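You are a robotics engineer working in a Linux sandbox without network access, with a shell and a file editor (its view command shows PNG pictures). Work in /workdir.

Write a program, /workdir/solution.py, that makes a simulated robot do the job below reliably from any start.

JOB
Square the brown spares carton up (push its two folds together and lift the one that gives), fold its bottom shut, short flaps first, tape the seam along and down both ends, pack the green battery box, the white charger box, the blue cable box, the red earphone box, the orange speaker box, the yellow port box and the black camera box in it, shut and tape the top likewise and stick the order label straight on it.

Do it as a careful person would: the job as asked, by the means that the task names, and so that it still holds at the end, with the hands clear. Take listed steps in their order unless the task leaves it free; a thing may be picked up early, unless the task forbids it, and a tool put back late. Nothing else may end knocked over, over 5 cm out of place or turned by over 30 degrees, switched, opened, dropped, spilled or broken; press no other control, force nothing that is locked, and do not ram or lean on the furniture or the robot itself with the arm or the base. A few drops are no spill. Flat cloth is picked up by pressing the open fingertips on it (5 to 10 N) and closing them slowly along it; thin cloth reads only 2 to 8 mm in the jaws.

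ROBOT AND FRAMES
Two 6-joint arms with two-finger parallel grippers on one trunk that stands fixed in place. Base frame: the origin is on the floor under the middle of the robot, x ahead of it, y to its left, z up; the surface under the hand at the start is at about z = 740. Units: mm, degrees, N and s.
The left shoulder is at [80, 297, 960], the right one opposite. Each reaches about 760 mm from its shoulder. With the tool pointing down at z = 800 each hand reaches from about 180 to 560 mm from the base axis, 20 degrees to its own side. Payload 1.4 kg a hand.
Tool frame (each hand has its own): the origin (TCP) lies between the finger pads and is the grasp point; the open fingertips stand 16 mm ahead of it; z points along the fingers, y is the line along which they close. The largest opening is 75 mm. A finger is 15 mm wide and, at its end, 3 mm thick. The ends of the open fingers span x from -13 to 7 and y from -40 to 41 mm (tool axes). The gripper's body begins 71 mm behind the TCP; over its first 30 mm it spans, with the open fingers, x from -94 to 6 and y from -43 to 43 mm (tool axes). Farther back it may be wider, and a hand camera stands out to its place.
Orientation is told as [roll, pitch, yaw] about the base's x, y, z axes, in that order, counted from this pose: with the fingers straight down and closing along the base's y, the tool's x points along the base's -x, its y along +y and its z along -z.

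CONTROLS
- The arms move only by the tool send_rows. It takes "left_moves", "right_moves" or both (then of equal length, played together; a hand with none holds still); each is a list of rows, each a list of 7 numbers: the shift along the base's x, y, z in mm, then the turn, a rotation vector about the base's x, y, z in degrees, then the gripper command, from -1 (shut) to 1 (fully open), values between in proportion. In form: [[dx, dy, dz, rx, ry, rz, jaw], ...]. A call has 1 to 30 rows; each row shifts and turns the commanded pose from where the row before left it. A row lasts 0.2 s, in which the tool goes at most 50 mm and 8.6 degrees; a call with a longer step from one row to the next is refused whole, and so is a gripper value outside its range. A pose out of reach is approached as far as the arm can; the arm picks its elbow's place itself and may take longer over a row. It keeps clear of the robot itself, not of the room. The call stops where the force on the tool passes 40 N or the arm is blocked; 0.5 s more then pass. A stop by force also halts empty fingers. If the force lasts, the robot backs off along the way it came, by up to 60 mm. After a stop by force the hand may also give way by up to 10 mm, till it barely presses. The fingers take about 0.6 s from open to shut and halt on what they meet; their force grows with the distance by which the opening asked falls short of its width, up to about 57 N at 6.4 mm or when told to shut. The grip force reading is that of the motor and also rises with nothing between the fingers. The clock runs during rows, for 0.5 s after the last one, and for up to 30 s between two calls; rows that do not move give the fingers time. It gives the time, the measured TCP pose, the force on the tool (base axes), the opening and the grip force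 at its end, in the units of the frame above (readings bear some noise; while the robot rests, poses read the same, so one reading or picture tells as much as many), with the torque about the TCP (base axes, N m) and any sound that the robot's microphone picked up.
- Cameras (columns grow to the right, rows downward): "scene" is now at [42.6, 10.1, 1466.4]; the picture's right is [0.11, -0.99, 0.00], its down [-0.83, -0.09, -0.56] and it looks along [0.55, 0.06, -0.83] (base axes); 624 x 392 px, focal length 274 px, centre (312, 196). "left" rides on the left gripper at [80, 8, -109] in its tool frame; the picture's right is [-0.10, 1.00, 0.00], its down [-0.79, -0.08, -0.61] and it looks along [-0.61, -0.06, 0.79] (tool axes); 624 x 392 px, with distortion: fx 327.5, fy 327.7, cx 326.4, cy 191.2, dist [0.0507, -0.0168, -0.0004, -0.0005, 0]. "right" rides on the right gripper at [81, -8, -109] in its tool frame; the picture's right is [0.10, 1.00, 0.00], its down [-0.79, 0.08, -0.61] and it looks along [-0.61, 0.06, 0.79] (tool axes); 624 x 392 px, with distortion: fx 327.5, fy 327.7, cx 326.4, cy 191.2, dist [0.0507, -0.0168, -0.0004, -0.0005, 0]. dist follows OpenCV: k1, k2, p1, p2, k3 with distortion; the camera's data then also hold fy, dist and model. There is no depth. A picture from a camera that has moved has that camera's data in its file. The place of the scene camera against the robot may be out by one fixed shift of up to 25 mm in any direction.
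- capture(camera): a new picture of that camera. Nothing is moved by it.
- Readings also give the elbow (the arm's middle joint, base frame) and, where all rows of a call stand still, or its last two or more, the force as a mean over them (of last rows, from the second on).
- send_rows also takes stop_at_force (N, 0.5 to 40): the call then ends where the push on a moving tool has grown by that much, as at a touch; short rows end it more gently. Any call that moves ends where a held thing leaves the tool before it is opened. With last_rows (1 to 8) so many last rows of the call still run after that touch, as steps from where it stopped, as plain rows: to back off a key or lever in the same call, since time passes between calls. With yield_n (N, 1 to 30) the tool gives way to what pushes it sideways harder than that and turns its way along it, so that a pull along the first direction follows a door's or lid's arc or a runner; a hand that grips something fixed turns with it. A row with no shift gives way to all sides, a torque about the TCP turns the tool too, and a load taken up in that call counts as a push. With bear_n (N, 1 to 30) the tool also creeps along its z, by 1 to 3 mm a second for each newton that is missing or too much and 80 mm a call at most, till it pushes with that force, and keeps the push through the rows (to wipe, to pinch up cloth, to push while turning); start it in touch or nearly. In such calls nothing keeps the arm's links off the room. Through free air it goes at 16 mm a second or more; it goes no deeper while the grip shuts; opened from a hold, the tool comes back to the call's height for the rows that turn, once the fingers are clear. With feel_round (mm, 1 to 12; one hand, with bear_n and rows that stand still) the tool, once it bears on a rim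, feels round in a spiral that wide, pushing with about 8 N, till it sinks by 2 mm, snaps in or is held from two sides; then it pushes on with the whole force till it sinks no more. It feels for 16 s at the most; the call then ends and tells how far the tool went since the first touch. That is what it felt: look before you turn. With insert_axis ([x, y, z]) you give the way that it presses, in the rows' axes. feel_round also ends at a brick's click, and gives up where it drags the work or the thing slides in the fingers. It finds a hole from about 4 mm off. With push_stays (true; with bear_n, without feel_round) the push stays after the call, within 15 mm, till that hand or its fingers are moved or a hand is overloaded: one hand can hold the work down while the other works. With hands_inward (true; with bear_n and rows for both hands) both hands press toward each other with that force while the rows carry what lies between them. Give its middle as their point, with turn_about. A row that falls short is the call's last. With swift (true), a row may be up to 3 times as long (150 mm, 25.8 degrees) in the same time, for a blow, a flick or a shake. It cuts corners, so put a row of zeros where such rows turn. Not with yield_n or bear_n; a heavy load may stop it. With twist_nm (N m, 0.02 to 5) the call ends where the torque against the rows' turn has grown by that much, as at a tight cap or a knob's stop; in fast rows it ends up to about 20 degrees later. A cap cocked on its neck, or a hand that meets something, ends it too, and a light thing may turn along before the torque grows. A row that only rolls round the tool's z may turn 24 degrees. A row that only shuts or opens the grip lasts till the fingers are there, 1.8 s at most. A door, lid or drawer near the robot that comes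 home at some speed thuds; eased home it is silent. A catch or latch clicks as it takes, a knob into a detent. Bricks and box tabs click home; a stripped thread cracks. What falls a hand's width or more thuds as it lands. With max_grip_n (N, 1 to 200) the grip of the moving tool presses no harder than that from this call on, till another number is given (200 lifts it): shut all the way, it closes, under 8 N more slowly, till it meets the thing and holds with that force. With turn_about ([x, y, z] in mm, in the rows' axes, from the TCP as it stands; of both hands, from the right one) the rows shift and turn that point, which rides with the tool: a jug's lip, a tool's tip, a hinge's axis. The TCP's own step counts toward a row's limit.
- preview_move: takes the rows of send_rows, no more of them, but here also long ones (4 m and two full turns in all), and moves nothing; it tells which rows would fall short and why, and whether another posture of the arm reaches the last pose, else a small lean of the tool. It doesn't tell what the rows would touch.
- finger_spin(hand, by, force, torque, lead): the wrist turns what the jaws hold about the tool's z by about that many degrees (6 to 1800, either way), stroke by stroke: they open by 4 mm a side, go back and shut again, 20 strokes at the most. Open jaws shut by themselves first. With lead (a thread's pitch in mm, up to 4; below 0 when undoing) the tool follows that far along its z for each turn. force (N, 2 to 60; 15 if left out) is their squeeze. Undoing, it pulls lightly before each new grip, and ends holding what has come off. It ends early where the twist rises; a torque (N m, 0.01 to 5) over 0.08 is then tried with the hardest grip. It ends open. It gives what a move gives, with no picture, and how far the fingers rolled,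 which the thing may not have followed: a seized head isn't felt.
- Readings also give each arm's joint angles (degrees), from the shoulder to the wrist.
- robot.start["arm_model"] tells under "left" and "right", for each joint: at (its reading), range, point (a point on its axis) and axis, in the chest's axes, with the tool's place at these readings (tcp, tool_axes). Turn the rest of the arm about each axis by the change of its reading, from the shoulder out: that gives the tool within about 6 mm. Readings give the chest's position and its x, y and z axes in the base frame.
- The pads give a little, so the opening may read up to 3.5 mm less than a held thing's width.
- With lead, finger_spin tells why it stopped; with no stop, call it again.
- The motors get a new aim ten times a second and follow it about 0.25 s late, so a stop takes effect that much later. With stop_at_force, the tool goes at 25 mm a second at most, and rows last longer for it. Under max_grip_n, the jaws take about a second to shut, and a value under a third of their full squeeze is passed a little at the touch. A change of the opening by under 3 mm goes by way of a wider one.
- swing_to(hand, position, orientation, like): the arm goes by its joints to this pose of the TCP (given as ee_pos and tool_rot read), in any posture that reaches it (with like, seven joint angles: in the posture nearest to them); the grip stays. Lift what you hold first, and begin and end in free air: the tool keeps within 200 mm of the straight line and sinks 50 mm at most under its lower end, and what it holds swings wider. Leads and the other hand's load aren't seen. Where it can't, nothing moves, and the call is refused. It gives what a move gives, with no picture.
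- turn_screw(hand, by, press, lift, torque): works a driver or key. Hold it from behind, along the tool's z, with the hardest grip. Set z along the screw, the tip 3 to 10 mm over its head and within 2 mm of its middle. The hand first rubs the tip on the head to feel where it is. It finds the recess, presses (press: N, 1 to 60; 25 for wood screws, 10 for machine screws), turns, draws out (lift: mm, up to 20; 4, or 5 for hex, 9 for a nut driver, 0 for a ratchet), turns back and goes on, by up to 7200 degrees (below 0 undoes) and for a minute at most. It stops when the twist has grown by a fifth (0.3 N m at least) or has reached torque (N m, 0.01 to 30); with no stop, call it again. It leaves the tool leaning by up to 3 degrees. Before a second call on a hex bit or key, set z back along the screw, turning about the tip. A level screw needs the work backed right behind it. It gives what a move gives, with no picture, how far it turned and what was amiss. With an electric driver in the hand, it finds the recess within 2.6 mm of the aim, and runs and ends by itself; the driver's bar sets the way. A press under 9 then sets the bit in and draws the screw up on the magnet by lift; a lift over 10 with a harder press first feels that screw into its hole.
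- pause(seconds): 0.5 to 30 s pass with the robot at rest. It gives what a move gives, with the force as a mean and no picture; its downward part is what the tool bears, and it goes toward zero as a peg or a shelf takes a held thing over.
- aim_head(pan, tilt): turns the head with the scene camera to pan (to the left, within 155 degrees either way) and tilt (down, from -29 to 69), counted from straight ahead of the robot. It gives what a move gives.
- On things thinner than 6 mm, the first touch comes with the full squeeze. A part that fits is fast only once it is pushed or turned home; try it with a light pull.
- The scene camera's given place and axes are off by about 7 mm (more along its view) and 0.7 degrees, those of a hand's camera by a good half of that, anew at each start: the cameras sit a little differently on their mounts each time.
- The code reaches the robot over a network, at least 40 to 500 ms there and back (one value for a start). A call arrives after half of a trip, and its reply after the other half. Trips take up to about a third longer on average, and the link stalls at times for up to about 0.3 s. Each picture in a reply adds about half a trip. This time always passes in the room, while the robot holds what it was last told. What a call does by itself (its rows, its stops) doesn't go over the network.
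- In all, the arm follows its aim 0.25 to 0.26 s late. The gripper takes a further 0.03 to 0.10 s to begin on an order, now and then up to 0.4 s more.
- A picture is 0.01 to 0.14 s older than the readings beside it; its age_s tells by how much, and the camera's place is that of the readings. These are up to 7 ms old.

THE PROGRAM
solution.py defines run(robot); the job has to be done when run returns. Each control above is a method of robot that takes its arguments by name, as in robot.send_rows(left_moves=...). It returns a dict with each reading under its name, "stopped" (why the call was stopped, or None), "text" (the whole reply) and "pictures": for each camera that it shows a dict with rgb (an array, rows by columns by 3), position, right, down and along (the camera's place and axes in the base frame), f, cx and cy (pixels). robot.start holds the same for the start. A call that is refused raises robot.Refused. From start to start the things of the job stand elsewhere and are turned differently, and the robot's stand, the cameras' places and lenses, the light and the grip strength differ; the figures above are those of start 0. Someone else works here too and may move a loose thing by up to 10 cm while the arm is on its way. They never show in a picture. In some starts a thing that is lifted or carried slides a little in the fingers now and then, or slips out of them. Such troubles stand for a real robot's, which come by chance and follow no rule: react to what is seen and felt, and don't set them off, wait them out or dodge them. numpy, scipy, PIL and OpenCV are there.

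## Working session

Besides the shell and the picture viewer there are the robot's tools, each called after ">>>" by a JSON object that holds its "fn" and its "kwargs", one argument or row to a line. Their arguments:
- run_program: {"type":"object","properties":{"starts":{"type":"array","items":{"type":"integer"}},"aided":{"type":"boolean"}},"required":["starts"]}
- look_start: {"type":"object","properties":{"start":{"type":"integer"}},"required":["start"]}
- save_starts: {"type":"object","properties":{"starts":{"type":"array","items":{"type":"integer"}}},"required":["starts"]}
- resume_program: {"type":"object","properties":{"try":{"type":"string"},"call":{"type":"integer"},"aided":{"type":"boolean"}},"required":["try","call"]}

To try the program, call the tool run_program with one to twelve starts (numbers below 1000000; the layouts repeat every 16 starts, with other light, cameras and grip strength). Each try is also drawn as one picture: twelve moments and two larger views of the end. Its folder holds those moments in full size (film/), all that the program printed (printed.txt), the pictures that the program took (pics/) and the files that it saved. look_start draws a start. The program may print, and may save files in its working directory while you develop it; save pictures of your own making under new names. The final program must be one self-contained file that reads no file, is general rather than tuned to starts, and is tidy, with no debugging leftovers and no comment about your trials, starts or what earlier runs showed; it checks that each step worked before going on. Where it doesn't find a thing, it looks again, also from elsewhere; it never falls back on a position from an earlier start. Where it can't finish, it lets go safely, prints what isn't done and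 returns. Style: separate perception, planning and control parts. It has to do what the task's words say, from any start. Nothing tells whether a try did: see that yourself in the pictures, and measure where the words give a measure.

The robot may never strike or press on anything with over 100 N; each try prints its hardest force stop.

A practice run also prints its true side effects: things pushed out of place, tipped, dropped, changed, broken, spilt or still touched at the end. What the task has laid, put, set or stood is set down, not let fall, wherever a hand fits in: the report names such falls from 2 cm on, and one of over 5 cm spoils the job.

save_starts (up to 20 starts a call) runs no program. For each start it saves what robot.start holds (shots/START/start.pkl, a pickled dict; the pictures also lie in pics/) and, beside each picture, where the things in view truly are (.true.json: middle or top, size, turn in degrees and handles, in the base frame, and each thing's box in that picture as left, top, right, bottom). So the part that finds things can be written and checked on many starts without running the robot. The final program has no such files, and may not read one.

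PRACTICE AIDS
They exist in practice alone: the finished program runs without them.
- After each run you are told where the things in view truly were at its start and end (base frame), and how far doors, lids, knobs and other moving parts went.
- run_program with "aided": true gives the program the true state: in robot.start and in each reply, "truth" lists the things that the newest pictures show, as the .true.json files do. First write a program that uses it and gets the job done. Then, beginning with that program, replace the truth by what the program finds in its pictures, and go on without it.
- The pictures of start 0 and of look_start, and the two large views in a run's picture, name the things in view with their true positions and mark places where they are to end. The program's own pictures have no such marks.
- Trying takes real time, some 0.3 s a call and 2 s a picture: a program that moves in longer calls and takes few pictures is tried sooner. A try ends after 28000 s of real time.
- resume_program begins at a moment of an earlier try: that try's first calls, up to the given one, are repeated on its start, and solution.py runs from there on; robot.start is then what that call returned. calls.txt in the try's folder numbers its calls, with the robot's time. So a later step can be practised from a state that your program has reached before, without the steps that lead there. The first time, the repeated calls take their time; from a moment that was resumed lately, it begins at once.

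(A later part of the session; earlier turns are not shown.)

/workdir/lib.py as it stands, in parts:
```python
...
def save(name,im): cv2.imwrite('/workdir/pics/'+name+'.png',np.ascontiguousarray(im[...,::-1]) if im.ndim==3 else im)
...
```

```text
truly, at the start (base frame, mm): brown spares carton middle [442.0, 14.0, 742.0], turned -76.0 degrees; green battery box middle [480.0, 229.0, 749.0], turned -152.0 degrees; brown spares carton inside top [398.0, 3.0, 828.0], turned -76.0 degrees; white charger box middle [363.0, 198.0, 757.0], turned -40.0 degrees; blue cable box middle [599.0, 231.0, 752.0], turned -86.0 degrees; red earphone box middle [333.0, 285.0, 754.0], turned -99.0 degrees; orange speaker box middle [536.0, 362.0, 753.0], turned -75.0 degrees; yellow port box middle [345.0, -327.0, 750.0], turned -100.0 degrees; black camera box middle [421.0, 325.0, 751.0], turned 45.0 degrees; order label middle [748.0, -350.0, 815.0], turned -127.0 degrees; brown spares carton front bottom flap middle [351.0, -9.0, 742.0], turned to 0.0 degrees (shut 90.0, open 0.0); brown spares carton left bottom flap middle [346.0, 26.0, 749.0], turned to 0.0 degrees (shut 90.0, open 0.0); brown spares carton back bottom flap middle [393.0, -174.0, 752.0], turned to 0.0 degrees (shut 90.0, open 0.0); brown spares carton left wall middle [433.0, 48.0, 749.0], turned to 2.0 degrees (shut 90.0, open 0.0); brown spares carton back wall middle [484.0, -151.0, 752.0], turned to 178.0 degrees (shut 90.0, open 0.0); brown spares carton left top flap middle [520.0, 70.0, 749.0], turned to 0.0 degrees (shut 90.0, open 0.0)
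truly, at the end (base frame, mm): brown spares carton middle [467.0, 52.0, 792.0], turned -30.0 degrees; order label middle [424.0, -77.0, 845.0], turned -120.0 degrees; brown spares carton back top flap middle [406.0, -63.0, 843.0], turned to 90.2 degrees (shut 90.0, open 0.0); brown spares carton back wall middle [385.0, -101.0, 792.0], turned to 91.5 degrees (shut 90.0, open 0.0); brown spares carton left top flap middle [358.0, 16.0, 839.0], turned to 90.0 degrees (shut 90.0, open 0.0); red tape gun middle [447.0, -355.0, 769.0], turned 5.0 degrees; brown spares carton left wall middle [320.0, 36.0, 792.0], turned to 88.5 degrees (shut 90.0, open 0.0); brown spares carton right top flap middle [494.0, -64.0, 839.0], turned to 90.0 degrees (shut 90.0, open 0.0); brown spares carton front top flap middle [446.0, 15.0, 843.0], turned to 90.2 degrees (shut 90.0, open 0.0); brown spares carton back bottom flap middle [406.0, -63.0, 742.0], turned to 90.0 degrees (shut 90.0, open 0.0)
truly, parts that move: brown spares carton front bottom flap turns from 90 (shut) to 0 (open) degrees: 0 at the start, -0.4 to 90.3 on the way, 90 at the end; brown spares carton left bottom flap turns from 90 (shut) to 0 (open) degrees: 0 at the start, 0 to 148.2 on the way, 89.7 at the end; brown spares carton back bottom flap turns from 90 (shut) to 0 (open) degrees: 0 at the start, 0 to 90.3 on the way, 90 at the end; brown spares carton left wall turns from 90 (shut) to 0 (open) degrees: 2 at the start, 2 to 135 on the way, 88.5 at the end; brown spares carton back wall turns from 90 (shut) to 0 (open) degrees: 178 at the start, 45 to 178 on the way, 91.5 at the end; brown spares carton left top flap turns from 90 (shut) to 0 (open) degrees: 0 at the start, -2.1 to 145.9 on the way, 90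 at the end; brown spares carton front top flap turns from 90 (shut) to 0 (open) degrees: 0 at the start, 0 to 90.3 on the way, 90.2 at the end; brown spares carton back top flap turns from 90 (shut) to 0 (open) degrees: 0 at the start, -1.2 to 90.3 on the way, 90.2 at the end
The order is packed, taped and labelled.

start 304: the program ran to its end; ended at 1295 s after 630 calls; force stops 0; side effects: none; picture: runs/096_start304/film.png
truly, at the start (base frame, mm): brown spares carton middle [473.0, 75.0, 742.0], turned -93.0 degrees; green battery box middle [448.0, 280.0, 749.0], turned 18.0 degrees; brown spares carton inside top [428.0, 78.0, 828.0], turned -93.0 degrees; white charger box middle [670.0, 267.0, 757.0], turned -80.0 degrees; blue cable box middle [664.0, 361.0, 752.0], turned 154.0 degrees; red earphone box middle [353.0, 334.0, 754.0], turned -74.0 degrees; orange speaker box middle [561.0, 253.0, 753.0], turned -110.0 degrees; yellow port box middle [396.0, -295.0, 750.0], turned -60.0 degrees; black camera box middle [667.0, 99.0, 751.0], turned -27.0 degrees; order label middle [728.0, -385.0, 815.0], turned -133.0 degrees; brown spares carton back bottom flap middle [370.0, -89.0, 752.0], turned to 0.0 degrees (shut 90.0, open 0.0); brown spares carton front bottom flap middle [379.0, 80.0, 742.0], turned to 0.0 degrees (shut 90.0, open 0.0); brown spares carton left bottom flap middle [385.0, 115.0, 749.0], turned to 0.0 degrees (shut 90.0, open 0.0); brown spares carton back wall middle [464.0, -94.0, 752.0], turned to 178.0 degrees (shut 90.0, open 0.0); brown spares carton left wall middle [475.0, 111.0, 749.0], turned to 2.0 degrees (shut 90.0, open 0.0); brown spares carton back top flap middle [558.0, -99.0,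 752.0], turned to 0.0 degrees (shut 90.0, open 0.0)
truly, at the end (base frame, mm): brown spares carton middle [481.0, 55.0, 792.0], turned -31.0 degrees; order label middle [435.0, -67.0, 845.0], turned -121.0 degrees; red tape gun middle [357.0, -408.0, 781.0], turned 10.0 degrees; brown spares carton back top flap middle [417.0, -59.0, 843.0], turned to 90.2 degrees (shut 90.0, open 0.0); brown spares carton back wall middle [395.0, -95.0, 792.0], turned to 91.4 degrees (shut 90.0, open 0.0); brown spares carton left top flap middle [371.0, 21.0, 839.0], turned to 90.0 degrees (shut 90.0, open 0.0); brown spares carton left wall middle [334.0, 43.0, 792.0], turned to 88.6 degrees (shut 90.0, open 0.0); brown spares carton right top flap middle [505.0, -62.0, 839.0], turned to 90.0 degrees (shut 90.0, open 0.0); brown spares carton front top flap middle [459.0, 18.0, 843.0], turned to 90.2 degrees (shut 90.0, open 0.0)
truly, parts that move: brown spares carton back bottom flap turns from 90 (shut) to 0 (open) degrees: 0 at the start, 0 to 90.3 on the way, 90 at the end; brown spares carton front bottom flap turns from 90 (shut) to 0 (open) degrees: 0 at the start, -0.7 to 90.3 on the way, 90 at the end; brown spares carton left bottom flap turns from 90 (shut) to 0 (open) degrees: 0 at the start, 0 to 146.3 on the way, 89.7 at the end; brown spares carton back wall turns from 90 (shut) to 0 (open) degrees: 178 at the start, 45 to 178 on the way, 91.4 at the end; brown spares carton left wall turns from 90 (shut) to 0 (open) degrees: 2 at the start, 2 to 135 on the way, 88.6 at the end; brown spares carton back top flap turns from 90 (shut) to 0 (open) degrees: 0 at the start, -1.5 to 90.3 on the way, 90.2 at the end; brown spares carton left top flap turns from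 90 (shut) to 0 (open) degrees: 0 at the start, -3.7 to 145.9 on the way, 90 at the end; brown spares carton front top flap turns from 90 (shut) to 0 (open) degrees: 0 at the start, 0 to 90.3 on the way, 90.2 at the end
Drawing back, as the fingers have slipped off the carton's folds.
Drawing back, as stopped in row 5 (left hand): the held thing left the tool; the commanded pose is now the measured one.
Drawing back, as stopped in row 15 (right hand): the held thing left the tool; the commanded pose is now the measured one.
Drawing back, as there is no room to roll the gun back.
Drawing back, as there is no room to roll the gun back.
Drawing back, as there is no room to roll the gun back.
Drawing back, as there is no room to roll the gun back.
Drawing back, as there is no room to roll the gun back.
Stopped at step 23, as there is no room to roll the gun back.
Not done: put the tape gun back.

start 305: the program ran to its end; ended at 1510 s after 684 calls; force stops 0; side effects: none; picture: runs/096_start305/film.png
truly, at the start (base frame, mm): brown spares carton middle [481.0, -13.0, 742.0], turned -78.0 degrees; green battery box middle [421.0, 178.0, 749.0], turned -148.0 degrees; brown spares carton inside top [437.0, -22.0, 828.0], turned -78.0 degrees; white charger box middle [668.0, 93.0, 757.0], turned -106.0 degrees; blue cable box middle [521.0, 216.0, 752.0], turned -36.0 degrees; red earphone box middle [330.0, 151.0, 754.0], turned 172.0 degrees; orange speaker box middle [680.0, 304.0, 753.0], turned 73.0 degrees; yellow port box middle [378.0, -378.0, 750.0], turned -55.0 degrees; black camera box middle [624.0, 223.0, 751.0], turned -133.0 degrees; order label middle [728.0, -431.0, 815.0], turned -120.0 degrees; brown spares carton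 front bottom flap middle [389.0, -33.0, 742.0], turned to 0.0 degrees (shut 90.0, open 0.0); brown spares carton left bottom flap middle [385.0, 3.0, 749.0], turned to 0.0 degrees (shut 90.0, open 0.0); brown spares carton back bottom flap middle [425.0, -199.0, 752.0], turned to 0.0 degrees (shut 90.0, open 0.0); brown spares carton left wall middle [473.0, 22.0, 749.0], turned to 2.0 degrees (shut 90.0, open 0.0); brown spares carton back wall middle [517.0, -179.0, 752.0], turned to 178.0 degrees (shut 90.0, open 0.0); open hand-over box middle [610.0, 500.0, 782.0], turned 0.0 degrees
truly, at the end (base frame, mm): brown spares carton middle [477.0, 49.0, 792.0], turned -31.0 degrees; order label middle [425.0, -70.0, 845.0], turned -121.0 degrees; brown spares carton back top flap middle [410.0, -63.0, 843.0], turned to 90.2 degrees (shut 90.0, open 0.0); brown spares carton back wall middle [388.0, -100.0, 792.0], turned to 90.5 degrees (shut 90.0, open 0.0); brown spares carton left top flap middle [365.0, 16.0, 839.0], turned to 89.9 degrees (shut 90.0, open 0.0); brown spares carton left wall middle [328.0, 38.0, 792.0], turned to 89.5 degrees (shut 90.0, open 0.0); brown spares carton right top flap middle [499.0, -66.0, 839.0], turned to 89.9 degrees (shut 90.0, open 0.0); brown spares carton front top flap middle [455.0, 12.0, 843.0], turned to 90.2 degrees (shut 90.0, open 0.0); red tape gun middle [499.0, -408.0, 769.0], turned 5.0 degrees
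truly, parts that move: brown spares carton front bottom flap turns from 90 (shut) to 0 (open) degrees: 0 at the start, -0.4 to 90.4 on the way, 90 at the end; brown spares carton left bottom flap turns from 90 (shut) to 0 (open) degrees: 0 at the start, 0 to 151.2 on the way, 89.7 at the end; brown spares carton back bottom flap turns from 90 (shut) to 0 (open) degrees: 0 at the start, 0 to 90.4 on the way, 90 at the end; brown spares carton left wall turns from 90 (shut) to 0 (open) degrees: 2 at the start, 2 to 135 on the way, 89.5 at the end; brown spares carton back wall turns from 90 (shut) to 0 (open) degrees: 178 at the start, 45 to 178 on the way, 90.5 at the end; brown spares carton left top flap turns from 90 (shut) to 0 (open) degrees: 0 at the start, -3.4 to 145.9 on the way, 89.9 at the end; brown spares carton front top flap turns from 90 (shut) to 0 (open) degrees: 0 at the start, 0 to 90.3 on the way, 90.2 at the end; brown spares carton back top flap turns from 90 (shut) to 0 (open) degrees: 0 at the start, -0.9 to 90.3 on the way, 90.2 at the end
Drawing back, as the tape has not taken on the flaps.
Drawing back, as stopped in row 1 (right hand): the held thing left the tool; the commanded pose is now the measured one.
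Drawing back, as the tape has torn.
Drawing back, as stopped in row 5 (left hand): the held thing left the tool; the commanded pose is now the measured one.
The order is packed, taped and labelled.

start 306: the program ran to its end; ended at 279 s after 140 calls; force stops 0; side effects: pk carton is still touched; picture: runs/096_start306/film.png
truly, at the start (base frame, mm): brown spares carton middle [448.0, 99.0, 742.0], turned -99.0 degrees; green battery box middle [677.0, -11.0, 749.0], turned 13.0 degrees; brown spares carton inside top [404.0, 106.0, 828.0], turned -99.0 degrees; white charger box middle [407.0, 331.0, 757.0], turned -91.0 degrees; blue cable box middle [658.0, 340.0, 752.0], turned 179.0 degrees; red earphone box middle [370.0, 406.0, 754.0], turned 90.0 degrees; orange speaker box middle [528.0, 292.0, 753.0], turned 143.0 degrees; yellow port box middle [375.0, -242.0, 750.0], turned -109.0 degrees; black camera box middle [571.0, 376.0, 751.0], turned -139.0 degrees; order label middle [737.0, -326.0, 815.0], turned -131.0 degrees; brown spares carton back bottom flap middle [329.0, -55.0, 752.0], turned to 0.0 degrees (shut 90.0, open 0.0); brown spares carton back wall middle [422.0, -69.0, 752.0], turned to 178.0 degrees (shut 90.0, open 0.0); brown spares carton front bottom flap middle [355.0, 113.0, 742.0], turned to 0.0 degrees (shut 90.0, open 0.0); brown spares carton left bottom flap middle [364.0, 148.0, 749.0], turned to 0.0 degrees (shut 90.0, open 0.0); brown spares carton back top flap middle [515.0, -83.0, 752.0], turned to 0.0 degrees (shut 90.0, open 0.0); brown spares carton left wall middle [453.0, 134.0, 749.0], turned to 2.0 degrees (shut 90.0, open 0.0)
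truly, at the end (base frame, mm): brown spares carton middle [185.0, 24.0, 822.0], turned -90.0 degrees; green battery box middle [677.0, -11.0, 749.0], turned 13.0 degrees; brown spares carton inside top [232.0, 24.0, 908.0], turned -90.0 degrees; white charger box middle [407.0, 331.0, 757.0], turned -91.0 degrees; blue cable box middle [658.0, 340.0, 752.0], turned 179.0 degrees; red earphone box middle [370.0, 406.0, 754.0], turned 90.0 degrees; orange speaker box middle [528.0, 292.0, 753.0], turned 143.0 degrees; yellow port box middle [364.0, -439.0, 750.0], turned -114.0 degrees; black camera box middle [571.0, 376.0, 751.0], turned -139.0 degrees; order label middle [737.0, -326.0, 815.0], turned -131.0 degrees; brown spares carton left bottom flap middle [206.0, 144.0, 945.0], turned to 0.0 degrees (shut 90.0, open 0.0); brown spares carton right bottom flap middle [206.0, -100.0, 945.0], turned to 0.2 degrees (shut 90.0, open 0.0); brown spares carton left wall middle [257.0, 144.0, 871.0], turned to 88.8 degrees (shut 90.0, open 0.0); brown spares carton back bottom flap middle [275.0, 20.0, 998.0], turned to 0.0 degrees (shut 90.0, open 0.0); brown spares carton right wall middle [257.0, -100.0, 871.0], turned to 88.8 degrees (shut 90.0, open 0.0); brown spares carton back wall middle [328.0, 20.0, 921.0], turned to 91.2 degrees (shut 90.0, open 0.0)
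truly, parts that move: brown spares carton back bottom flap turns from 90 (shut) to 0 (open) degrees: 0 at the start, 0 to 0 on the way, 0 at the end; brown spares carton back wall turns from 90 (shut) to 0 (open) degrees: 178 at the start, 45 to 178 on the way, 91.2 at the end; brown spares carton front bottom flap turns from 90 (shut) to 0 (open) degrees: 0 at the start, 0 to 0.5 on the way, 0.5 at the end; brown spares carton left bottom flap turns from 90 (shut) to 0 (open) degrees: 0 at the start, 0 to 0 on the way, 0 at the end; brown spares carton back top flap turns from 90 (shut) to 0 (open) degrees: 0 at the start, 0 to 1.3 on the way, 1.3 at the end; brown spares carton left wall turns from 90 (shut) to 0 (open) degrees: 2 at the start, 2 to 135 on the way, 88.8 at the end; brown spares carton left top flap turns from 90 (shut) to 0 (open) degrees: 0 at the start, 0 to 0 on the way, 0 at the end; brown spares carton front top flap turns from 90 (shut) to 0 (open) degrees: 0 at the start, 0 to 0 on the way, 0 at the end
Drawing back, as the carton is not to be seen as it should be.
Drawing back, as the carton is not to be seen as it should be.
Drawing back, as the carton is not to be seen as it should be.
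Drawing back, as the carton is not to be seen as it should be.
Drawing back, as the carton is not to be seen as it should be.
Drawing back, as the carton is not to be seen as it should be.
Stopped at step 5, as the carton is not to be seen as it should be.
Not done: stand the carton bottom up; fold the short flaps of the bottom; turn the bottom's seam to the gun; shut and tape the bottom; stand the carton upright; draw the carton near; pack the green box; pack the blue box; pack the yellow box; pack the red box; pack the white box; pack the black box; pack the orange box; bring the carton to the middle; fold the short flaps of the top; turn the top's seam to the gun; shut and tape the top; stick the label on.

start 307: the program ran to its end; ended at 1121 s after 515 calls; force stops 0; side effects: none; picture: runs/096_start307/film.png
truly, at the start (base frame, mm): brown spares carton middle [438.0, -83.0, 742.0], turned -75.0 degrees; green battery box middle [665.0, 106.0, 749.0], turned -22.0 degrees; brown spares carton inside top [395.0, -95.0, 828.0], turned -75.0 degrees; white charger box middle [424.0, 133.0, 757.0], turned -151.0 degrees; blue cable box middle [422.0, 255.0, 752.0], turned 6.0 degrees; red earphone box middle [501.0, 237.0, 754.0], turned 18.0 degrees; orange speaker box middle [559.0, 123.0, 753.0], turned 28.0 degrees; yellow port box middle [307.0, -421.0, 750.0], turned -62.0 degrees; black camera box middle [314.0, 229.0, 751.0], turned 8.0 degrees; order label middle [682.0, -482.0, 815.0], turned -143.0 degrees; brown spares carton left bottom flap middle [342.0, -72.0, 749.0], turned to 0.0 degrees (shut 90.0, open 0.0); brown spares carton front bottom flap middle [347.0, -107.0, 742.0], turned to 0.0 degrees (shut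 90.0, open 0.0); brown spares carton left wall middle [429.0, -49.0, 749.0], turned to 2.0 degrees (shut 90.0, open 0.0); brown spares carton back bottom flap middle [391.0, -272.0, 752.0], turned to 0.0 degrees (shut 90.0, open 0.0); brown spares carton back wall middle [482.0, -247.0, 752.0], turned to 178.0 degrees (shut 90.0, open 0.0); open hand-over box middle [560.0, 450.0, 782.0], turned 0.0 degrees
truly, at the end (base frame, mm): brown spares carton middle [451.0, 61.0, 792.0], turned -27.0 degrees; order label middle [408.0, -64.0, 845.0], turned -116.0 degrees; brown spares carton back top flap middle [395.0, -57.0, 843.0], turned to 90.2 degrees (shut 90.0, open 0.0); brown spares carton left top flap middle [344.0, 19.0, 839.0], turned to 90.0 degrees (shut 90.0, open 0.0); brown spares carton back wall middle [376.0, -95.0, 792.0], turned to 91.3 degrees (shut 90.0, open 0.0); brown spares carton left wall middle [305.0, 38.0, 792.0], turned to 88.7 degrees (shut 90.0, open 0.0); brown spares carton front top flap middle [432.0, 23.0, 843.0], turned to 90.2 degrees (shut 90.0, open 0.0); brown spares carton right top flap middle [483.0, -53.0, 839.0], turned to 90.0 degrees (shut 90.0, open 0.0); red tape gun middle [450.0, -460.0, 769.0], turned 5.0 degrees; brown spares carton back bottom flap middle [395.0, -57.0, 742.0], turned to 90.0 degrees (shut 90.0, open 0.0)
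truly, parts that move: brown spares carton left bottom flap turns from 90 (shut) to 0 (open) degrees: 0 at the start, 0 to 145.2 on the way, 89.7 at the end; brown spares carton front bottom flap turns from 90 (shut) to 0 (open) degrees: 0 at the start, -0.8 to 90.3 on the way, 90 at the end; brown spares carton left wall turns from 90 (shut) to 0 (open) degrees: 2 at the start, 2 to 135 on the way, 88.7 at the end; brown spares carton back bottom flap turns from 90 (shut) to 0 (open) degrees: 0 at the start, 0 to 90.3 on the way, 90 at the end; brown spares carton back wall turns from 90 (shut) to 0 (open) degrees: 178 at the start, 45 to 178 on the way, 91.3 at the end; brown spares carton left top flap turns from 90 (shut) to 0 (open) degrees: 0 at the start, 0 to 145.9 on the way, 90 at the end; brown spares carton front top flap turns from 90 (shut) to 0 (open) degrees: 0 at the start, 0 to 90.3 on the way, 90.2 at the end; brown spares carton back top flap turns from 90 (shut) to 0 (open) degrees: 0 at the start, -1 to 90.3 on the way, 90.2 at the end
The order is packed, taped and labelled.

start 308: the program ran to its end; ended at 1408 s after 654 calls; force stops 0; side effects: none; picture: runs/096_start308/film.png
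truly, at the start (base frame, mm): brown spares carton middle [420.0, -19.0, 742.0], turned -111.0 degrees; green battery box middle [414.0, 179.0, 749.0], turned -13.0 degrees; brown spares carton inside top [378.0, -3.0, 828.0], turned -111.0 degrees; white charger box middle [275.0, 161.0, 757.0], turned 94.0 degrees; blue cable box middle [539.0, 227.0, 752.0], turned 122.0 degrees; red earphone box middle [274.0, 308.0, 754.0], turned -176.0 degrees; orange speaker box middle [556.0, 314.0, 753.0], turned 78.0 degrees; yellow port box middle [325.0, -331.0, 750.0], turned -60.0 degrees; black camera box middle [428.0, 282.0, 751.0], turned 16.0 degrees; order label middle [635.0, -394.0, 815.0], turned -132.0 degrees; brown spares carton left bottom flap middle [348.0, 46.0, 749.0], turned to 0.0 degrees (shut 90.0, open 0.0); brown spares carton back bottom flap middle [272.0, -145.0, 752.0], turned to 0.0 degrees (shut 90.0, open 0.0); brown spares carton front bottom flap middle [332.0, 14.0, 742.0], turned to 0.0 degrees (shut 90.0, open 0.0); brown spares carton left wall middle [432.0, 14.0, 749.0], turned to 2.0 degrees (shut 90.0, open 0.0); brown spares carton back wall middle [360.0, -178.0, 752.0], turned to 178.0 degrees (shut 90.0, open 0.0); brown spares carton left top flap middle [516.0, -18.0, 749.0], turned to 0.0 degrees (shut 90.0, open 0.0)
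truly, at the end (base frame, mm): brown spares carton middle [413.0, -60.0, 742.0], turned -78.0 degrees; brown spares carton inside top [369.0, -69.0, 828.0], turned -78.0 degrees; white charger box middle [251.0, -45.0, 757.0], turned 171.0 degrees; orange speaker box middle [556.0, 314.0, 753.0], turned 78.0 degrees; black camera box middle [428.0, 282.0, 751.0], turned 16.0 degrees; order label middle [635.0, -394.0, 815.0], turned -132.0 degrees; brown spares carton back wall middle [414.0, -66.0, 915.0], turned to 92.2 degrees (shut 90.0, open 0.0); brown spares carton right bottom flap middle [383.0, -149.0, 830.0], turned to 89.7 degrees (shut 90.0, open 0.0); brown spares carton back bottom flap middle [364.0, -76.0, 872.0], turned to 89.7 degrees (shut 90.0, open 0.0); brown spares carton right wall middle [438.0, -182.0, 829.0], turned to 87.8 degrees (shut 90.0, open 0.0); brown spares carton left wall middle [389.0, 56.0, 829.0], turned to 87.8 degrees (shut 90.0, open 0.0); brown spares carton back top flap middle [506.0, -47.0, 916.0], turned to -0.9 degrees (shut 90.0, open 0.0); red tape gun middle [399.0, -406.0, 769.0], turned 6.0 degrees; brown spares carton right top flap middle [526.0, -164.0, 828.0], turned to -0.2 degrees (shut 90.0, open 0.0); brown spares carton front bottom flap middle [363.0, -70.0, 785.0], turned to 89.9 degrees (shut 90.0, open 0.0); brown spares carton left bottom flap middle [352.0, 5.0, 827.0], turned to 89.7 degrees (shut 90.0, open 0.0)
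truly, parts that move: brown spares carton left bottom flap turns from 90 (shut) to 0 (open) degrees: 0 at the start, 0 to 147.3 on the way, 89.7 at the end; brown spares carton back bottom flap turns from 90 (shut) to 0 (open) degrees: 0 at the start, 0 to 90.3 on the way, 89.7 at the end; brown spares carton front bottom flap turns from 90 (shut) to 0 (open) degrees: 0 at the start, -0.9 to 90.3 on the way, 89.9 at the end; brown spares carton left wall turns from 90 (shut) to 0 (open) degrees: 2 at the start, 2 to 135 on the way, 87.8 at the end; brown spares carton back wall turns from 90 (shut) to 0 (open) degrees: 178 at the start, 45 to 178 on the way, 92.2 at the end; brown spares carton left top flap turns from 90 (shut) to 0 (open) degrees: 0 at the start, 0 to 12.1 on the way, 12 at the end; brown spares carton back top flap turns from 90 (shut) to 0 (open) degrees: 0 at the start, -1.3 to 1.1 on the way, -0.9 at the end; brown spares carton front top flap turns from 90 (shut) to 0 (open) degrees: 0 at the start, -3.4 to 3.1 on the way, 1.3 at the end
Drawing back, as the carton does not come to stand as it should.
Drawing back, as stopped in row 8 (left hand): the held thing left the tool; the commanded pose is now the measured one.
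Drawing back, as the carton has moved.
Drawing back, as stopped in row 11 (right hand): the arm was blocked; the commanded pose is now the measured one.
Drawing back, as stopped in row 11 (right hand): the arm was blocked; the commanded pose is now the measured one.
Drawing back, as stopped in row 11 (right hand): the arm was blocked; the commanded pose is now the measured one.
Drawing back, as stopped in row 11 (right hand): the arm was blocked; the commanded pose is now the measured one.
Stopped at step 15, as stopped in row 11 (right hand): the arm was blocked; the commanded pose is now the measured one.
Not done: pack the white box; pack the black box; pack the orange box; bring the carton to the middle; fold the short flaps of the top; turn the top's seam to the gun; shut and tape the top; stick the label on.

start 309: the program ran to its end; ended at 1223 s after 487 calls; force stops 0; side effects: none; picture: runs/096_start309/film.png
truly, at the start (base frame, mm): brown spares carton middle [387.0, 41.0, 742.0], turned -94.0 degrees; green battery box middle [399.0, 232.0, 749.0], turned -110.0 degrees; brown spares carton inside top [343.0, 44.0, 828.0], turned -94.0 degrees; white charger box middle [295.0, 263.0, 757.0], turned -118.0 degrees; blue cable box middle [578.0, 71.0, 752.0], turned -40.0 degrees; red earphone box middle [258.0, 353.0, 754.0], turned -9.0 degrees; orange speaker box middle [505.0, 296.0, 753.0], turned 159.0 degrees; yellow port box middle [297.0, -343.0, 750.0], turned -65.0 degrees; black camera box middle [492.0, 211.0, 751.0], turned 162.0 degrees; order label middle [642.0, -343.0, 815.0], turned -136.0 degrees; brown spares carton back bottom flap middle [281.0, -122.0, 752.0], turned to 0.0 degrees (shut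 90.0, open 0.0); brown spares carton left bottom flap middle [300.0, 83.0, 749.0], turned to 0.0 degrees (shut 90.0, open 0.0); brown spares carton left wall middle [390.0, 76.0, 749.0], turned to 2.0 degrees (shut 90.0, open 0.0); brown spares carton back wall middle [374.0, -129.0, 752.0], turned to 178.0 degrees (shut 90.0, open 0.0); brown spares carton front bottom flap middle [294.0, 48.0, 742.0], turned to 0.0 degrees (shut 90.0, open 0.0); brown spares carton left top flap middle [480.0, 69.0, 749.0], turned to 0.0 degrees (shut 90.0, open 0.0)
truly, at the end (base frame, mm): brown spares carton middle [469.0, 60.0, 792.0], turned -26.0 degrees; order label middle [430.0, -72.0, 845.0], turned -117.0 degrees; red tape gun middle [403.0, -357.0, 769.0], turned 6.0 degrees; brown spares carton back top flap middle [415.0, -59.0, 843.0], turned to 90.2 degrees (shut 90.0, open 0.0); brown spares carton back wall middle [395.0, -98.0, 792.0], turned to 91.5 degrees (shut 90.0, open 0.0); brown spares carton left top flap middle [362.0, 17.0, 839.0], turned to 90.0 degrees (shut 90.0, open 0.0); brown spares carton left wall middle [323.0, 35.0, 792.0], turned to 88.5 degrees (shut 90.0, open 0.0); brown spares carton front top flap middle [450.0, 21.0, 843.0], turned to 90.2 degrees (shut 90.0, open 0.0); brown spares carton right top flap middle [502.0, -55.0, 839.0], turned to 90.1 degrees (shut 90.0, open 0.0)
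truly, parts that move: brown spares carton back bottom flap turns from 90 (shut) to 0 (open) degrees: 0 at the start, -0.1 to 90.3 on the way, 90 at the end; brown spares carton left bottom flap turns from 90 (shut) to 0 (open) degrees: 0 at the start, 0 to 147.1 on the way, 89.7 at the end; brown spares carton left wall turns from 90 (shut) to 0 (open) degrees: 2 at the start, 2 to 135 on the way, 88.5 at the end; brown spares carton back wall turns from 90 (shut) to 0 (open) degrees: 178 at the start, 45 to 178 on the way, 91.5 at the end; brown spares carton front bottom flap turns from 90 (shut) to 0 (open) degrees: 0 at the start, -0.2 to 90.3 on the way, 90 at the end; brown spares carton left top flap turns from 90 (shut) to 0 (open) degrees: 0 at the start, -1.6 to 141.3 on the way, 90 at the end; brown spares carton back top flap turns from 90 (shut) to 0 (open) degrees: 0 at the start, -1 to 90.3 on the way, 90.2 at the end; brown spares carton front top flap turns from 90 (shut) to 0 (open) degrees: 0 at the start, 0 to 90.3 on the way, 90.2 at the end
Drawing back, as stopped in row 1 (left hand): the held thing left the tool; the commanded pose is now the measured one.
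The order is packed, taped and labelled.

start 310: the program ran to its end; ended at 1294 s after 661 calls; force stops 0; side effects: none; picture: runs/096_start310/film.png
truly, at the start (base frame, mm): brown spares carton middle [395.0, 74.0, 742.0], turned -92.0 degrees; green battery box middle [420.0, 323.0, 749.0], turned 61.0 degrees; brown spares carton inside top [351.0, 76.0, 828.0], turned -92.0 degrees; white charger box middle [292.0, 290.0, 757.0], turned -71.0 degrees; blue cable box middle [575.0, 249.0, 752.0], turned 171.0 degrees; red earphone box middle [258.0, 402.0, 754.0], turned -28.0 degrees; orange speaker box middle [539.0, 353.0, 753.0], turned -30.0 degrees; yellow port box middle [265.0, -277.0, 750.0], turned -89.0 degrees; black camera box middle [398.0, 413.0, 751.0], turned 1.0 degrees; order label middle [645.0, -331.0, 815.0], turned -124.0 degrees; brown spares carton back bottom flap middle [295.0, -92.0, 752.0], turned to 0.0 degrees (shut 90.0, open 0.0); brown spares carton back wall middle [388.0, -96.0, 752.0], turned to 178.0 degrees (shut 90.0, open 0.0); brown spares carton front bottom flap middle [301.0, 78.0, 742.0], turned to 0.0 degrees (shut 90.0, open 0.0); brown spares carton left bottom flap middle [307.0, 113.0, 749.0], turned to 0.0 degrees (shut 90.0, open 0.0); brown spares carton left wall middle [397.0, 109.0, 749.0], turned to 2.0 degrees (shut 90.0, open 0.0); brown spares carton back top flap middle [482.0, -99.0, 752.0], turned to 0.0 degrees (shut 90.0, open 0.0)
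truly, at the end (base frame, mm): brown spares carton middle [462.0, 103.0, 792.0], turned -28.0 degrees; order label middle [646.0, -332.0, 815.0], turned -123.0 degrees; brown spares carton left top flap middle [354.0, 62.0, 839.0], turned to 90.0 degrees (shut 90.0, open 0.0); brown spares carton left wall middle [315.0, 81.0, 792.0], turned to 88.6 degrees (shut 90.0, open 0.0); brown spares carton front top flap middle [442.0, 65.0, 843.0], turned to 90.3 degrees (shut 90.0, open 0.0); brown spares carton back top flap middle [405.0, -14.0, 843.0], turned to 90.2 degrees (shut 90.0, open 0.0); brown spares carton back wall middle [384.0, -53.0, 792.0], turned to 91.4 degrees (shut 90.0, open 0.0); red tape gun middle [554.0, -335.0, 769.0], turned 93.0 degrees; brown spares carton right top flap middle [492.0, -12.0, 839.0], turned to 90.0 degrees (shut 90.0, open 0.0)
truly, parts that move: brown spares carton back bottom flap turns from 90 (shut) to 0 (open) degrees: 0 at the start, 0 to 90.3 on the way, 90 at the end; brown spares carton back wall turns from 90 (shut) to 0 (open) degrees: 178 at the start, 45 to 178 on the way, 91.4 at the end; brown spares carton front bottom flap turns from 90 (shut) to 0 (open) degrees: 0 at the start, -0.7 to 90.3 on the way, 90 at the end; brown spares carton left bottom flap turns from 90 (shut) to 0 (open) degrees: 0 at the start, 0 to 148.9 on the way, 89.7 at the end; brown spares carton left wall turns from 90 (shut) to 0 (open) degrees: 2 at the start, 2 to 135 on the way, 88.6 at the end; brown spares carton back top flap turns from 90 (shut) to 0 (open) degrees: 0 at the start, -1.6 to 90.3 on the way, 90.2 at the end; brown spares carton left top flap turns from 90 (shut) to 0 (open) degrees: 0 at the start, -0.1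 to 145.9 on the way, 90 at the end; brown spares carton front top flap turns from 90 (shut) to 0 (open) degrees: 0 at the start, 0 to 90.3 on the way, 90.3 at the end
Drawing back, as stopped in row 14 (left hand): the held thing left the tool; the commanded pose is now the measured one.
Drawing back, as stopped in row 30 (right hand): the held thing left the tool; the commanded pose is now the measured one.
Drawing back, as the right hand has missed its grasp.
Drawing back, as the right hand has missed its grasp.
Drawing back, as the right hand has missed its grasp.
Drawing back, as the right hand has missed its grasp.
Drawing back, as the right hand has missed its grasp.
Drawing back, as the right hand has missed its grasp.
Stopped at step 22, as the right hand has missed its grasp.
Drawing back, as the right hand has missed its grasp.
Drawing back, as the right hand has missed its grasp.
Drawing back, as the right hand has missed its grasp.
Drawing back, as the right hand has missed its grasp.
Drawing back, as the right hand has missed its grasp.
Drawing back, as the right hand has missed its grasp.
Stopped at step 23, as the right hand has missed its grasp.
Not done: stick the label on; put the tape gun back.

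start 311: the program ran to its end; ended at 1206 s after 582 calls; force stops 0; side effects: none; picture: runs/096_start311/film.png
truly, at the start (base frame, mm): brown spares carton middle [523.0, -87.0, 742.0], turned -100.0 degrees; green battery box middle [547.0, 227.0, 749.0], turned 51.0 degrees; brown spares carton inside top [479.0, -79.0, 828.0], turned -100.0 degrees; white charger box middle [379.0, 130.0, 757.0], turned 167.0 degrees; blue cable box middle [722.0, -102.0, 752.0], turned 53.0 degrees; red earphone box middle [421.0, 231.0, 754.0], turned -140.0 degrees; orange speaker box middle [678.0, 191.0, 753.0], turned 149.0 degrees; yellow port box middle [480.0, -414.0, 750.0], turned -116.0 degrees; black camera box middle [743.0, 35.0, 751.0], turned 151.0 degrees; brown spares carton back bottom flap middle [400.0, -237.0, 752.0], turned to 0.0 degrees (shut 90.0, open 0.0); brown spares carton front bottom flap middle [431.0, -70.0, 742.0], turned to 0.0 degrees (shut 90.0, open 0.0); brown spares carton left bottom flap middle [441.0, -36.0, 749.0], turned to 0.0 degrees (shut 90.0, open 0.0); brown spares carton back wall middle [492.0, -254.0, 752.0], turned to 178.0 degrees (shut 90.0, open 0.0); brown spares carton left wall middle [529.0, -52.0, 749.0], turned to 2.0 degrees (shut 90.0, open 0.0); brown spares carton back top flap middle [585.0, -271.0, 752.0], turned to 0.0 degrees (shut 90.0, open 0.0); brown spares carton front top flap middle [615.0, -103.0, 742.0], turned to 0.0 degrees (shut 90.0, open 0.0)
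truly, at the end (base frame, mm): brown spares carton middle [525.0, 56.0, 792.0], turned -32.0 degrees; order label middle [479.0, -64.0, 845.0], turned -120.0 degrees; brown spares carton back top flap middle [460.0, -58.0, 843.0], turned to 90.2 degrees (shut 90.0, open 0.0); brown spares carton back wall middle [438.0, -95.0, 792.0], turned to 91.4 degrees (shut 90.0, open 0.0); brown spares carton left top flap middle [415.0, 22.0, 839.0], turned to 89.9 degrees (shut 90.0, open 0.0); brown spares carton left wall middle [377.0, 44.0, 792.0], turned to 88.6 degrees (shut 90.0, open 0.0); brown spares carton front top flap middle [502.0, 19.0, 843.0], turned to 90.2 degrees (shut 90.0, open 0.0); brown spares carton right top flap middle [548.0, -61.0, 839.0], turned to 89.9 degrees (shut 90.0, open 0.0)
truly, parts that move: brown spares carton back bottom flap turns from 90 (shut) to 0 (open) degrees: 0 at the start, 0 to 90.3 on the way, 90 at the end; brown spares carton front bottom flap turns from 90 (shut) to 0 (open) degrees: 0 at the start, -0.2 to 90.3 on the way, 90 at the end; brown spares carton left bottom flap turns from 90 (shut) to 0 (open) degrees: 0 at the start, 0 to 146.5 on the way, 89.7 at the end; brown spares carton back wall turns from 90 (shut) to 0 (open) degrees: 178 at the start, 45 to 178 on the way, 91.4 at the end; brown spares carton left wall turns from 90 (shut) to 0 (open) degrees: 2 at the start, 2 to 135 on the way, 88.6 at the end; brown spares carton back top flap turns from 90 (shut) to 0 (open) degrees: 0 at the start, -0.6 to 90.3 on the way, 90.2 at the end; brown spares carton front top flap turns from 90 (shut) to 0 (open) degrees: 0 at the start, 0 to 90.3 on the way, 90.2 at the end; brown spares carton left top flap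 turns from 90 (shut) to 0 (open) degrees: 0 at the start, -1.5 to 141.3 on the way, 89.9 at the end
Drawing back, as the left hand has missed its grasp.
The order is packed, taped and labelled.
```

```bash
cd /workdir; cat > mont.py <<'E'
import sys,glob,os
from PIL import Image, ImageDraw
fs=[]
for a in sys.argv[1:]:
    run,sel=a.split(':'); r,s=run.split('_')
    fs+=[glob.glob(f'runs/{r}_start{s}/pics/{int(n):03d}_*.png')[0] for n in sel.split(',')]
W,H=400,260; C=4
im=Image.new('RGB',(W*C,H*((len(fs)+C-1)//C)))
for i,f in enumerate(fs):
    t=Image.open(f).convert('RGB')
    if 'scene' in f: t=t.crop((110,40,580,345))
    t=t.resize((W,H)); ImageDraw.Draw(t).text((3,3),f.split('/')[1][9:]+' '+os.path.basename(f),fill=(255,255,0)); im.paste(t,(W*(i%C),H*(i//C)))
im.save('pics/mont.png')
E
L(){ ls runs/096_start$1/pics/*.png | xargs -n1 basename | sed 's/.png//;s/_scene/s/;s/_left/l/;s/_right/r/' | awk -v a=$2 -v b=$3 '{n=substr($0,1,3)+0; if(n>=a&&n<=b) printf "%s ",$0}'; echo; }; L 306 60 140; L 308 200 620; L 310 440 560; L 304 570 660
```

```text
063r 066s 090s 091l 092r 094s 102s 103l 104r 113s 114l 115r 124s 125l 126r 135s 136l 137r 
201s 202l 203r 204s 206s 213s 214l 215r 217s 223s 224l 225r 233s 234l 235r 236s 238s 239r 253s 255s 267s 268r 309s 310l 311r 313r 315s 322s 323l 324r 326s 332s 333l 334r 336s 343s 344l 345r 347s 354s 355l 356r 364s 365l 366r 368l 373s 383l 388s 397r 402s 412l 417s 426l 443s 444l 445r 446s 448l 450s 452l 465l 467l 481l 483l 488s 503s 504l 505r 506s 508l 510s 512l 525l 529r 535s 555s 556l 557r 558s 560l 562s 565r 570s 590s 591l 592r 593s 595l 597s 599l 612l 615r 620s 
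440r 479s 480l 481r 482s 483s 484l 485r 487r 489s 491s 492r 503s 504l 505r 506s 507s 509s 510r 521s 522l 523r 524s 525s 527s 528r 539s 540l 541r 542s 543s 545s 546r 557s 558l 559r 560s 
573s 574l 575r 576s 577s 578s 579l 580r 583r 592s 593l 594r 595s 596s 597s 598l 599r 602r 611s 612l 613r 614s 615s 616s 617l 618r 621r 630s 631l 632r 633s 634s 635s 636l 637r 640r 649s 650l 651r 652s 653s 654s 655l 656r 659r 
```

```bash
cd /workdir && python3 mont.py 096_306:90,94,102,135 096_308:364,443,488,503,535,555,570,590 096_310:479,489,491,492 096_304:573,583,649,659; sed -n 76,92p runs/096_start306/calls.txt | tr '\n' ';'; sed -n '/    def turning/,/    def short_folds/p;/    def carry_grasp/,/    def gun_parking/p' p/g_plan.py; sed -n '/^class Gun/,/^class Label/p' p/c_things.py
```

```text
76 185.2 s send_rows;77 187.6 s send_rows;78 189.5 s send_rows;79 194.4 s send_rows;80 194.5 s capture;81 194.7 s capture;82 194.9 s capture;83 199.2 s send_rows;84 201.0 s send_rows;85 202.8 s send_rows;86 205.1 s send_rows;87 205.9 s swing_to;88 208.2 s send_rows;89 209.0 s swing_to;90 209.2 s capture;91 209.4 s capture;92 209.6 s capture;    def turning(self, goal):
        """The carton's frames and the hands' moves that turn it over toward a place.

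        A carton that lies askew, or leaves the hands no room for that, is swivelled there instead: if need be, by its long walls first.
        """
        carton = self.world.carton
        ways = [(swivelling(carton.across, goal), TO_SWIVEL)]
        if not carton.askew:
            ways.insert(0, (tumbling(carton, goal), TO_TIP if carton.stands else TO_RAISE))
        elif carton.stands:
            quarter = math.copysign(90, carton.across.yaw)
            ways.append((swivelling(carton.across.moved(0, 0, -quarter), goal, -quarter / 2), BY_LONG_WALLS))
        for frames, hold in ways:
            with contextlib.suppress(Failed):
                return frames, self.pinches(frames, hold)
        raise Failed("the hands have no room to turn the carton")

    def pinches(self, frames, hold):
        """For each hand, how it pinches the carton through its frames."""
        if frames[-1][1]:
            pitches = sorted(itertools.product(range(-80, -39, 5), range(-25, 31, 5)), key=lambda pair: abs(pair[1] - pair[0] - 80))
        else:
            pitches = [(pitch, pitch) for pitch in (-20, -35, -5, -50, 10, -65, 25, -80)]
        choices = [(hold, lean, *pair) for pair in pitches for lean in (37, 30, 24)]
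        states = [(*frames[0], 0, 35), *frames[::2], frames[-1], (*frames[-1], 0, 35)]
        return {hand: self.choose(hand, partial(pinching, hand), choices, states) for hand in HANDS}

    def short_folds(self, lid):
    def carry_grasp(self, places, ease=None, turn=0):
        """The grasp that takes the gun from one lying place to another, and its rating."""
        ease = ease or self.judge(ignored=["gun"])
        return best_of((gun_grasp(pitch, turn, 0, 50 if turn else back) for pitch, back in ((30, 50), (20, 52), (10, 64), (0, 76))),
                       lambda grasp: ease("right", [aim for place in places for aim in reaching_gun(place, grasp)]))

    def gun_rolling(self):
        """The grasp on the tipped gun, and the level frame over which there is room to roll it back and to take it again."""
        gun, ease = self.world.gun, self.judge(ignored=["gun"])
        lean, then = Gun.ROLLED_BACK[Gun.tilt(gun)]
        others = Solids(self.world.obstacles("gun", "table"))
        grasps = [grasp for grasp in handle_grasps(Gun.tilt(gun)) if ease("right", reaching_gun(gun, grasp)) > 0]

        def rated(frame):
            after = frame @ Gun.settled(then)
            room = min(self.world.on_table(np.vstack(Gun.parts(after))), others.clearance(np.vstack([b.balls for b in Gun.blocks(after)]))) - 8
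            if room < 0:
                return None, room
            grasp, rating = best_of(grasps, lambda grasp: ease("right", sum(leaning_gun(frame, lean, grasp), [])), 6.0)
            if rating < 0:
                return None, rating
            _, again = best_of(handle_grasps(then), lambda grasp: ease("right", reaching_gun(after, grasp)), 24.0)
            return (grasp, frame), min(room, 4 * rating, again)

        frames = [level(x, y, 0, yaw) for x in range(300, 631, 30) for y in range(-500, -169, 30) for yaw in range(-180, 180, 15)]
        frames.sort(key=lambda frame: np.linalg.norm(frame.p[:2] - (480, -350)) + abs(wrap(frame.yaw - gun.yaw)) / 2)
        choice, rating = best_of(map(rated, frames), lambda plan: plan[1], 24.0)[0]
        trace("rolling", len(grasps), rating, choice)
        if rating < 0:
            raise Failed("there is no room to roll the gun back")
        return choice

    def gun_parking(self, work):
class Gun:
    """The tape gun.  Lying on its plate, its x runs from the handle to the roller and its z is up.

    Out of a slip it may come to rest tipped about its x: on the rim of its roll, on its roller, or with the plate on top.
    """

    # For each of these tilts: the one at which it is let go to roll it back, and the one that it then comes to rest at.
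    ROLLED_BACK = {-90: (-28, 0), 90: (28, 0), 180: (-96, -90)}
    HANDLE, ROLLER_RADIUS, WEIGHT = vec(128, 24, 36), 12.0, 4.1
    ROLLER, ROLL, MASS_CENTRE = vec(140, -57, 0), vec(33, 5, 0), vec(15, -10, -4)
    PLATE = np.array([(x, y, z) for x, y in ((-43, -36), (-43, 21), (62, 21), (142, -48), (136, -60)) for z in (-29, -25)], float)

    @classmethod
    def blocks(cls, pose):
        """The handle, the roll, the head and the plate under them."""
        return [Block(pose @ Pose((-91, -18, 0)), cls.HANDLE), span(pose, (-21, 87), (-49, 59), (-29, 27)),
                span(pose, (70, 165), (-72, -20), (-29, 29)), span(pose, (-43, -21), (-36, 22), (-29, -25))]

    @staticmethod
    def wheel(middle, radius, faces):
        return middle + [(radius * cos(a), radius * sin(a), z) for a in range(0, 360, 15) for z in faces]

    @classmethod
    def parts(cls, pose):
        """The coloured parts: the handle and the roll."""
        handle = [Block(cls.blocks(pose)[0].pose, cls.HANDLE - bevel).corners for bevel in ((0, 10, 0), (0, 0, 12))]
        return [np.vstack(handle), pose(cls.wheel(cls.ROLL, 54, (-24, 24)))]

    @classmethod
    def parts_beside_plate(cls, pose):
        handle, roll = cls.parts(Pose())
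        return [pose(np.minimum(handle, (-58, 99, 99))), pose(roll[roll[:, 1] > 25])]

    @classmethod
    @lru_cache(maxsize=None)
    def settled(cls, tilt, slopes=range(-25, 26)):
        """Its pose on the table at a tilt and the slope that has it lowest, in a level frame on the floor under it."""
        hull = np.vstack([*cls.parts(Pose()), cls.PLATE, cls.wheel(cls.ROLL, 38, [27]), cls.wheel(cls.ROLLER, cls.ROLLER_RADIUS, (-26, 26))])
        turns = (rot_y(slope) @ rot_x(tilt) for slope in slopes)
        return min((Pose(UP * (TABLE - (hull @ R[2]).min()), R) for R in turns), key=lambda pose: pose(cls.MASS_CENTRE)[2])

    @staticmethod
    def tilt(pose):
        """To the nearest quarter turn."""
        return (90 * round(atan2(*pose.R[2, 1:]) / 90) + 90) % 360 - 90


class Label:
```

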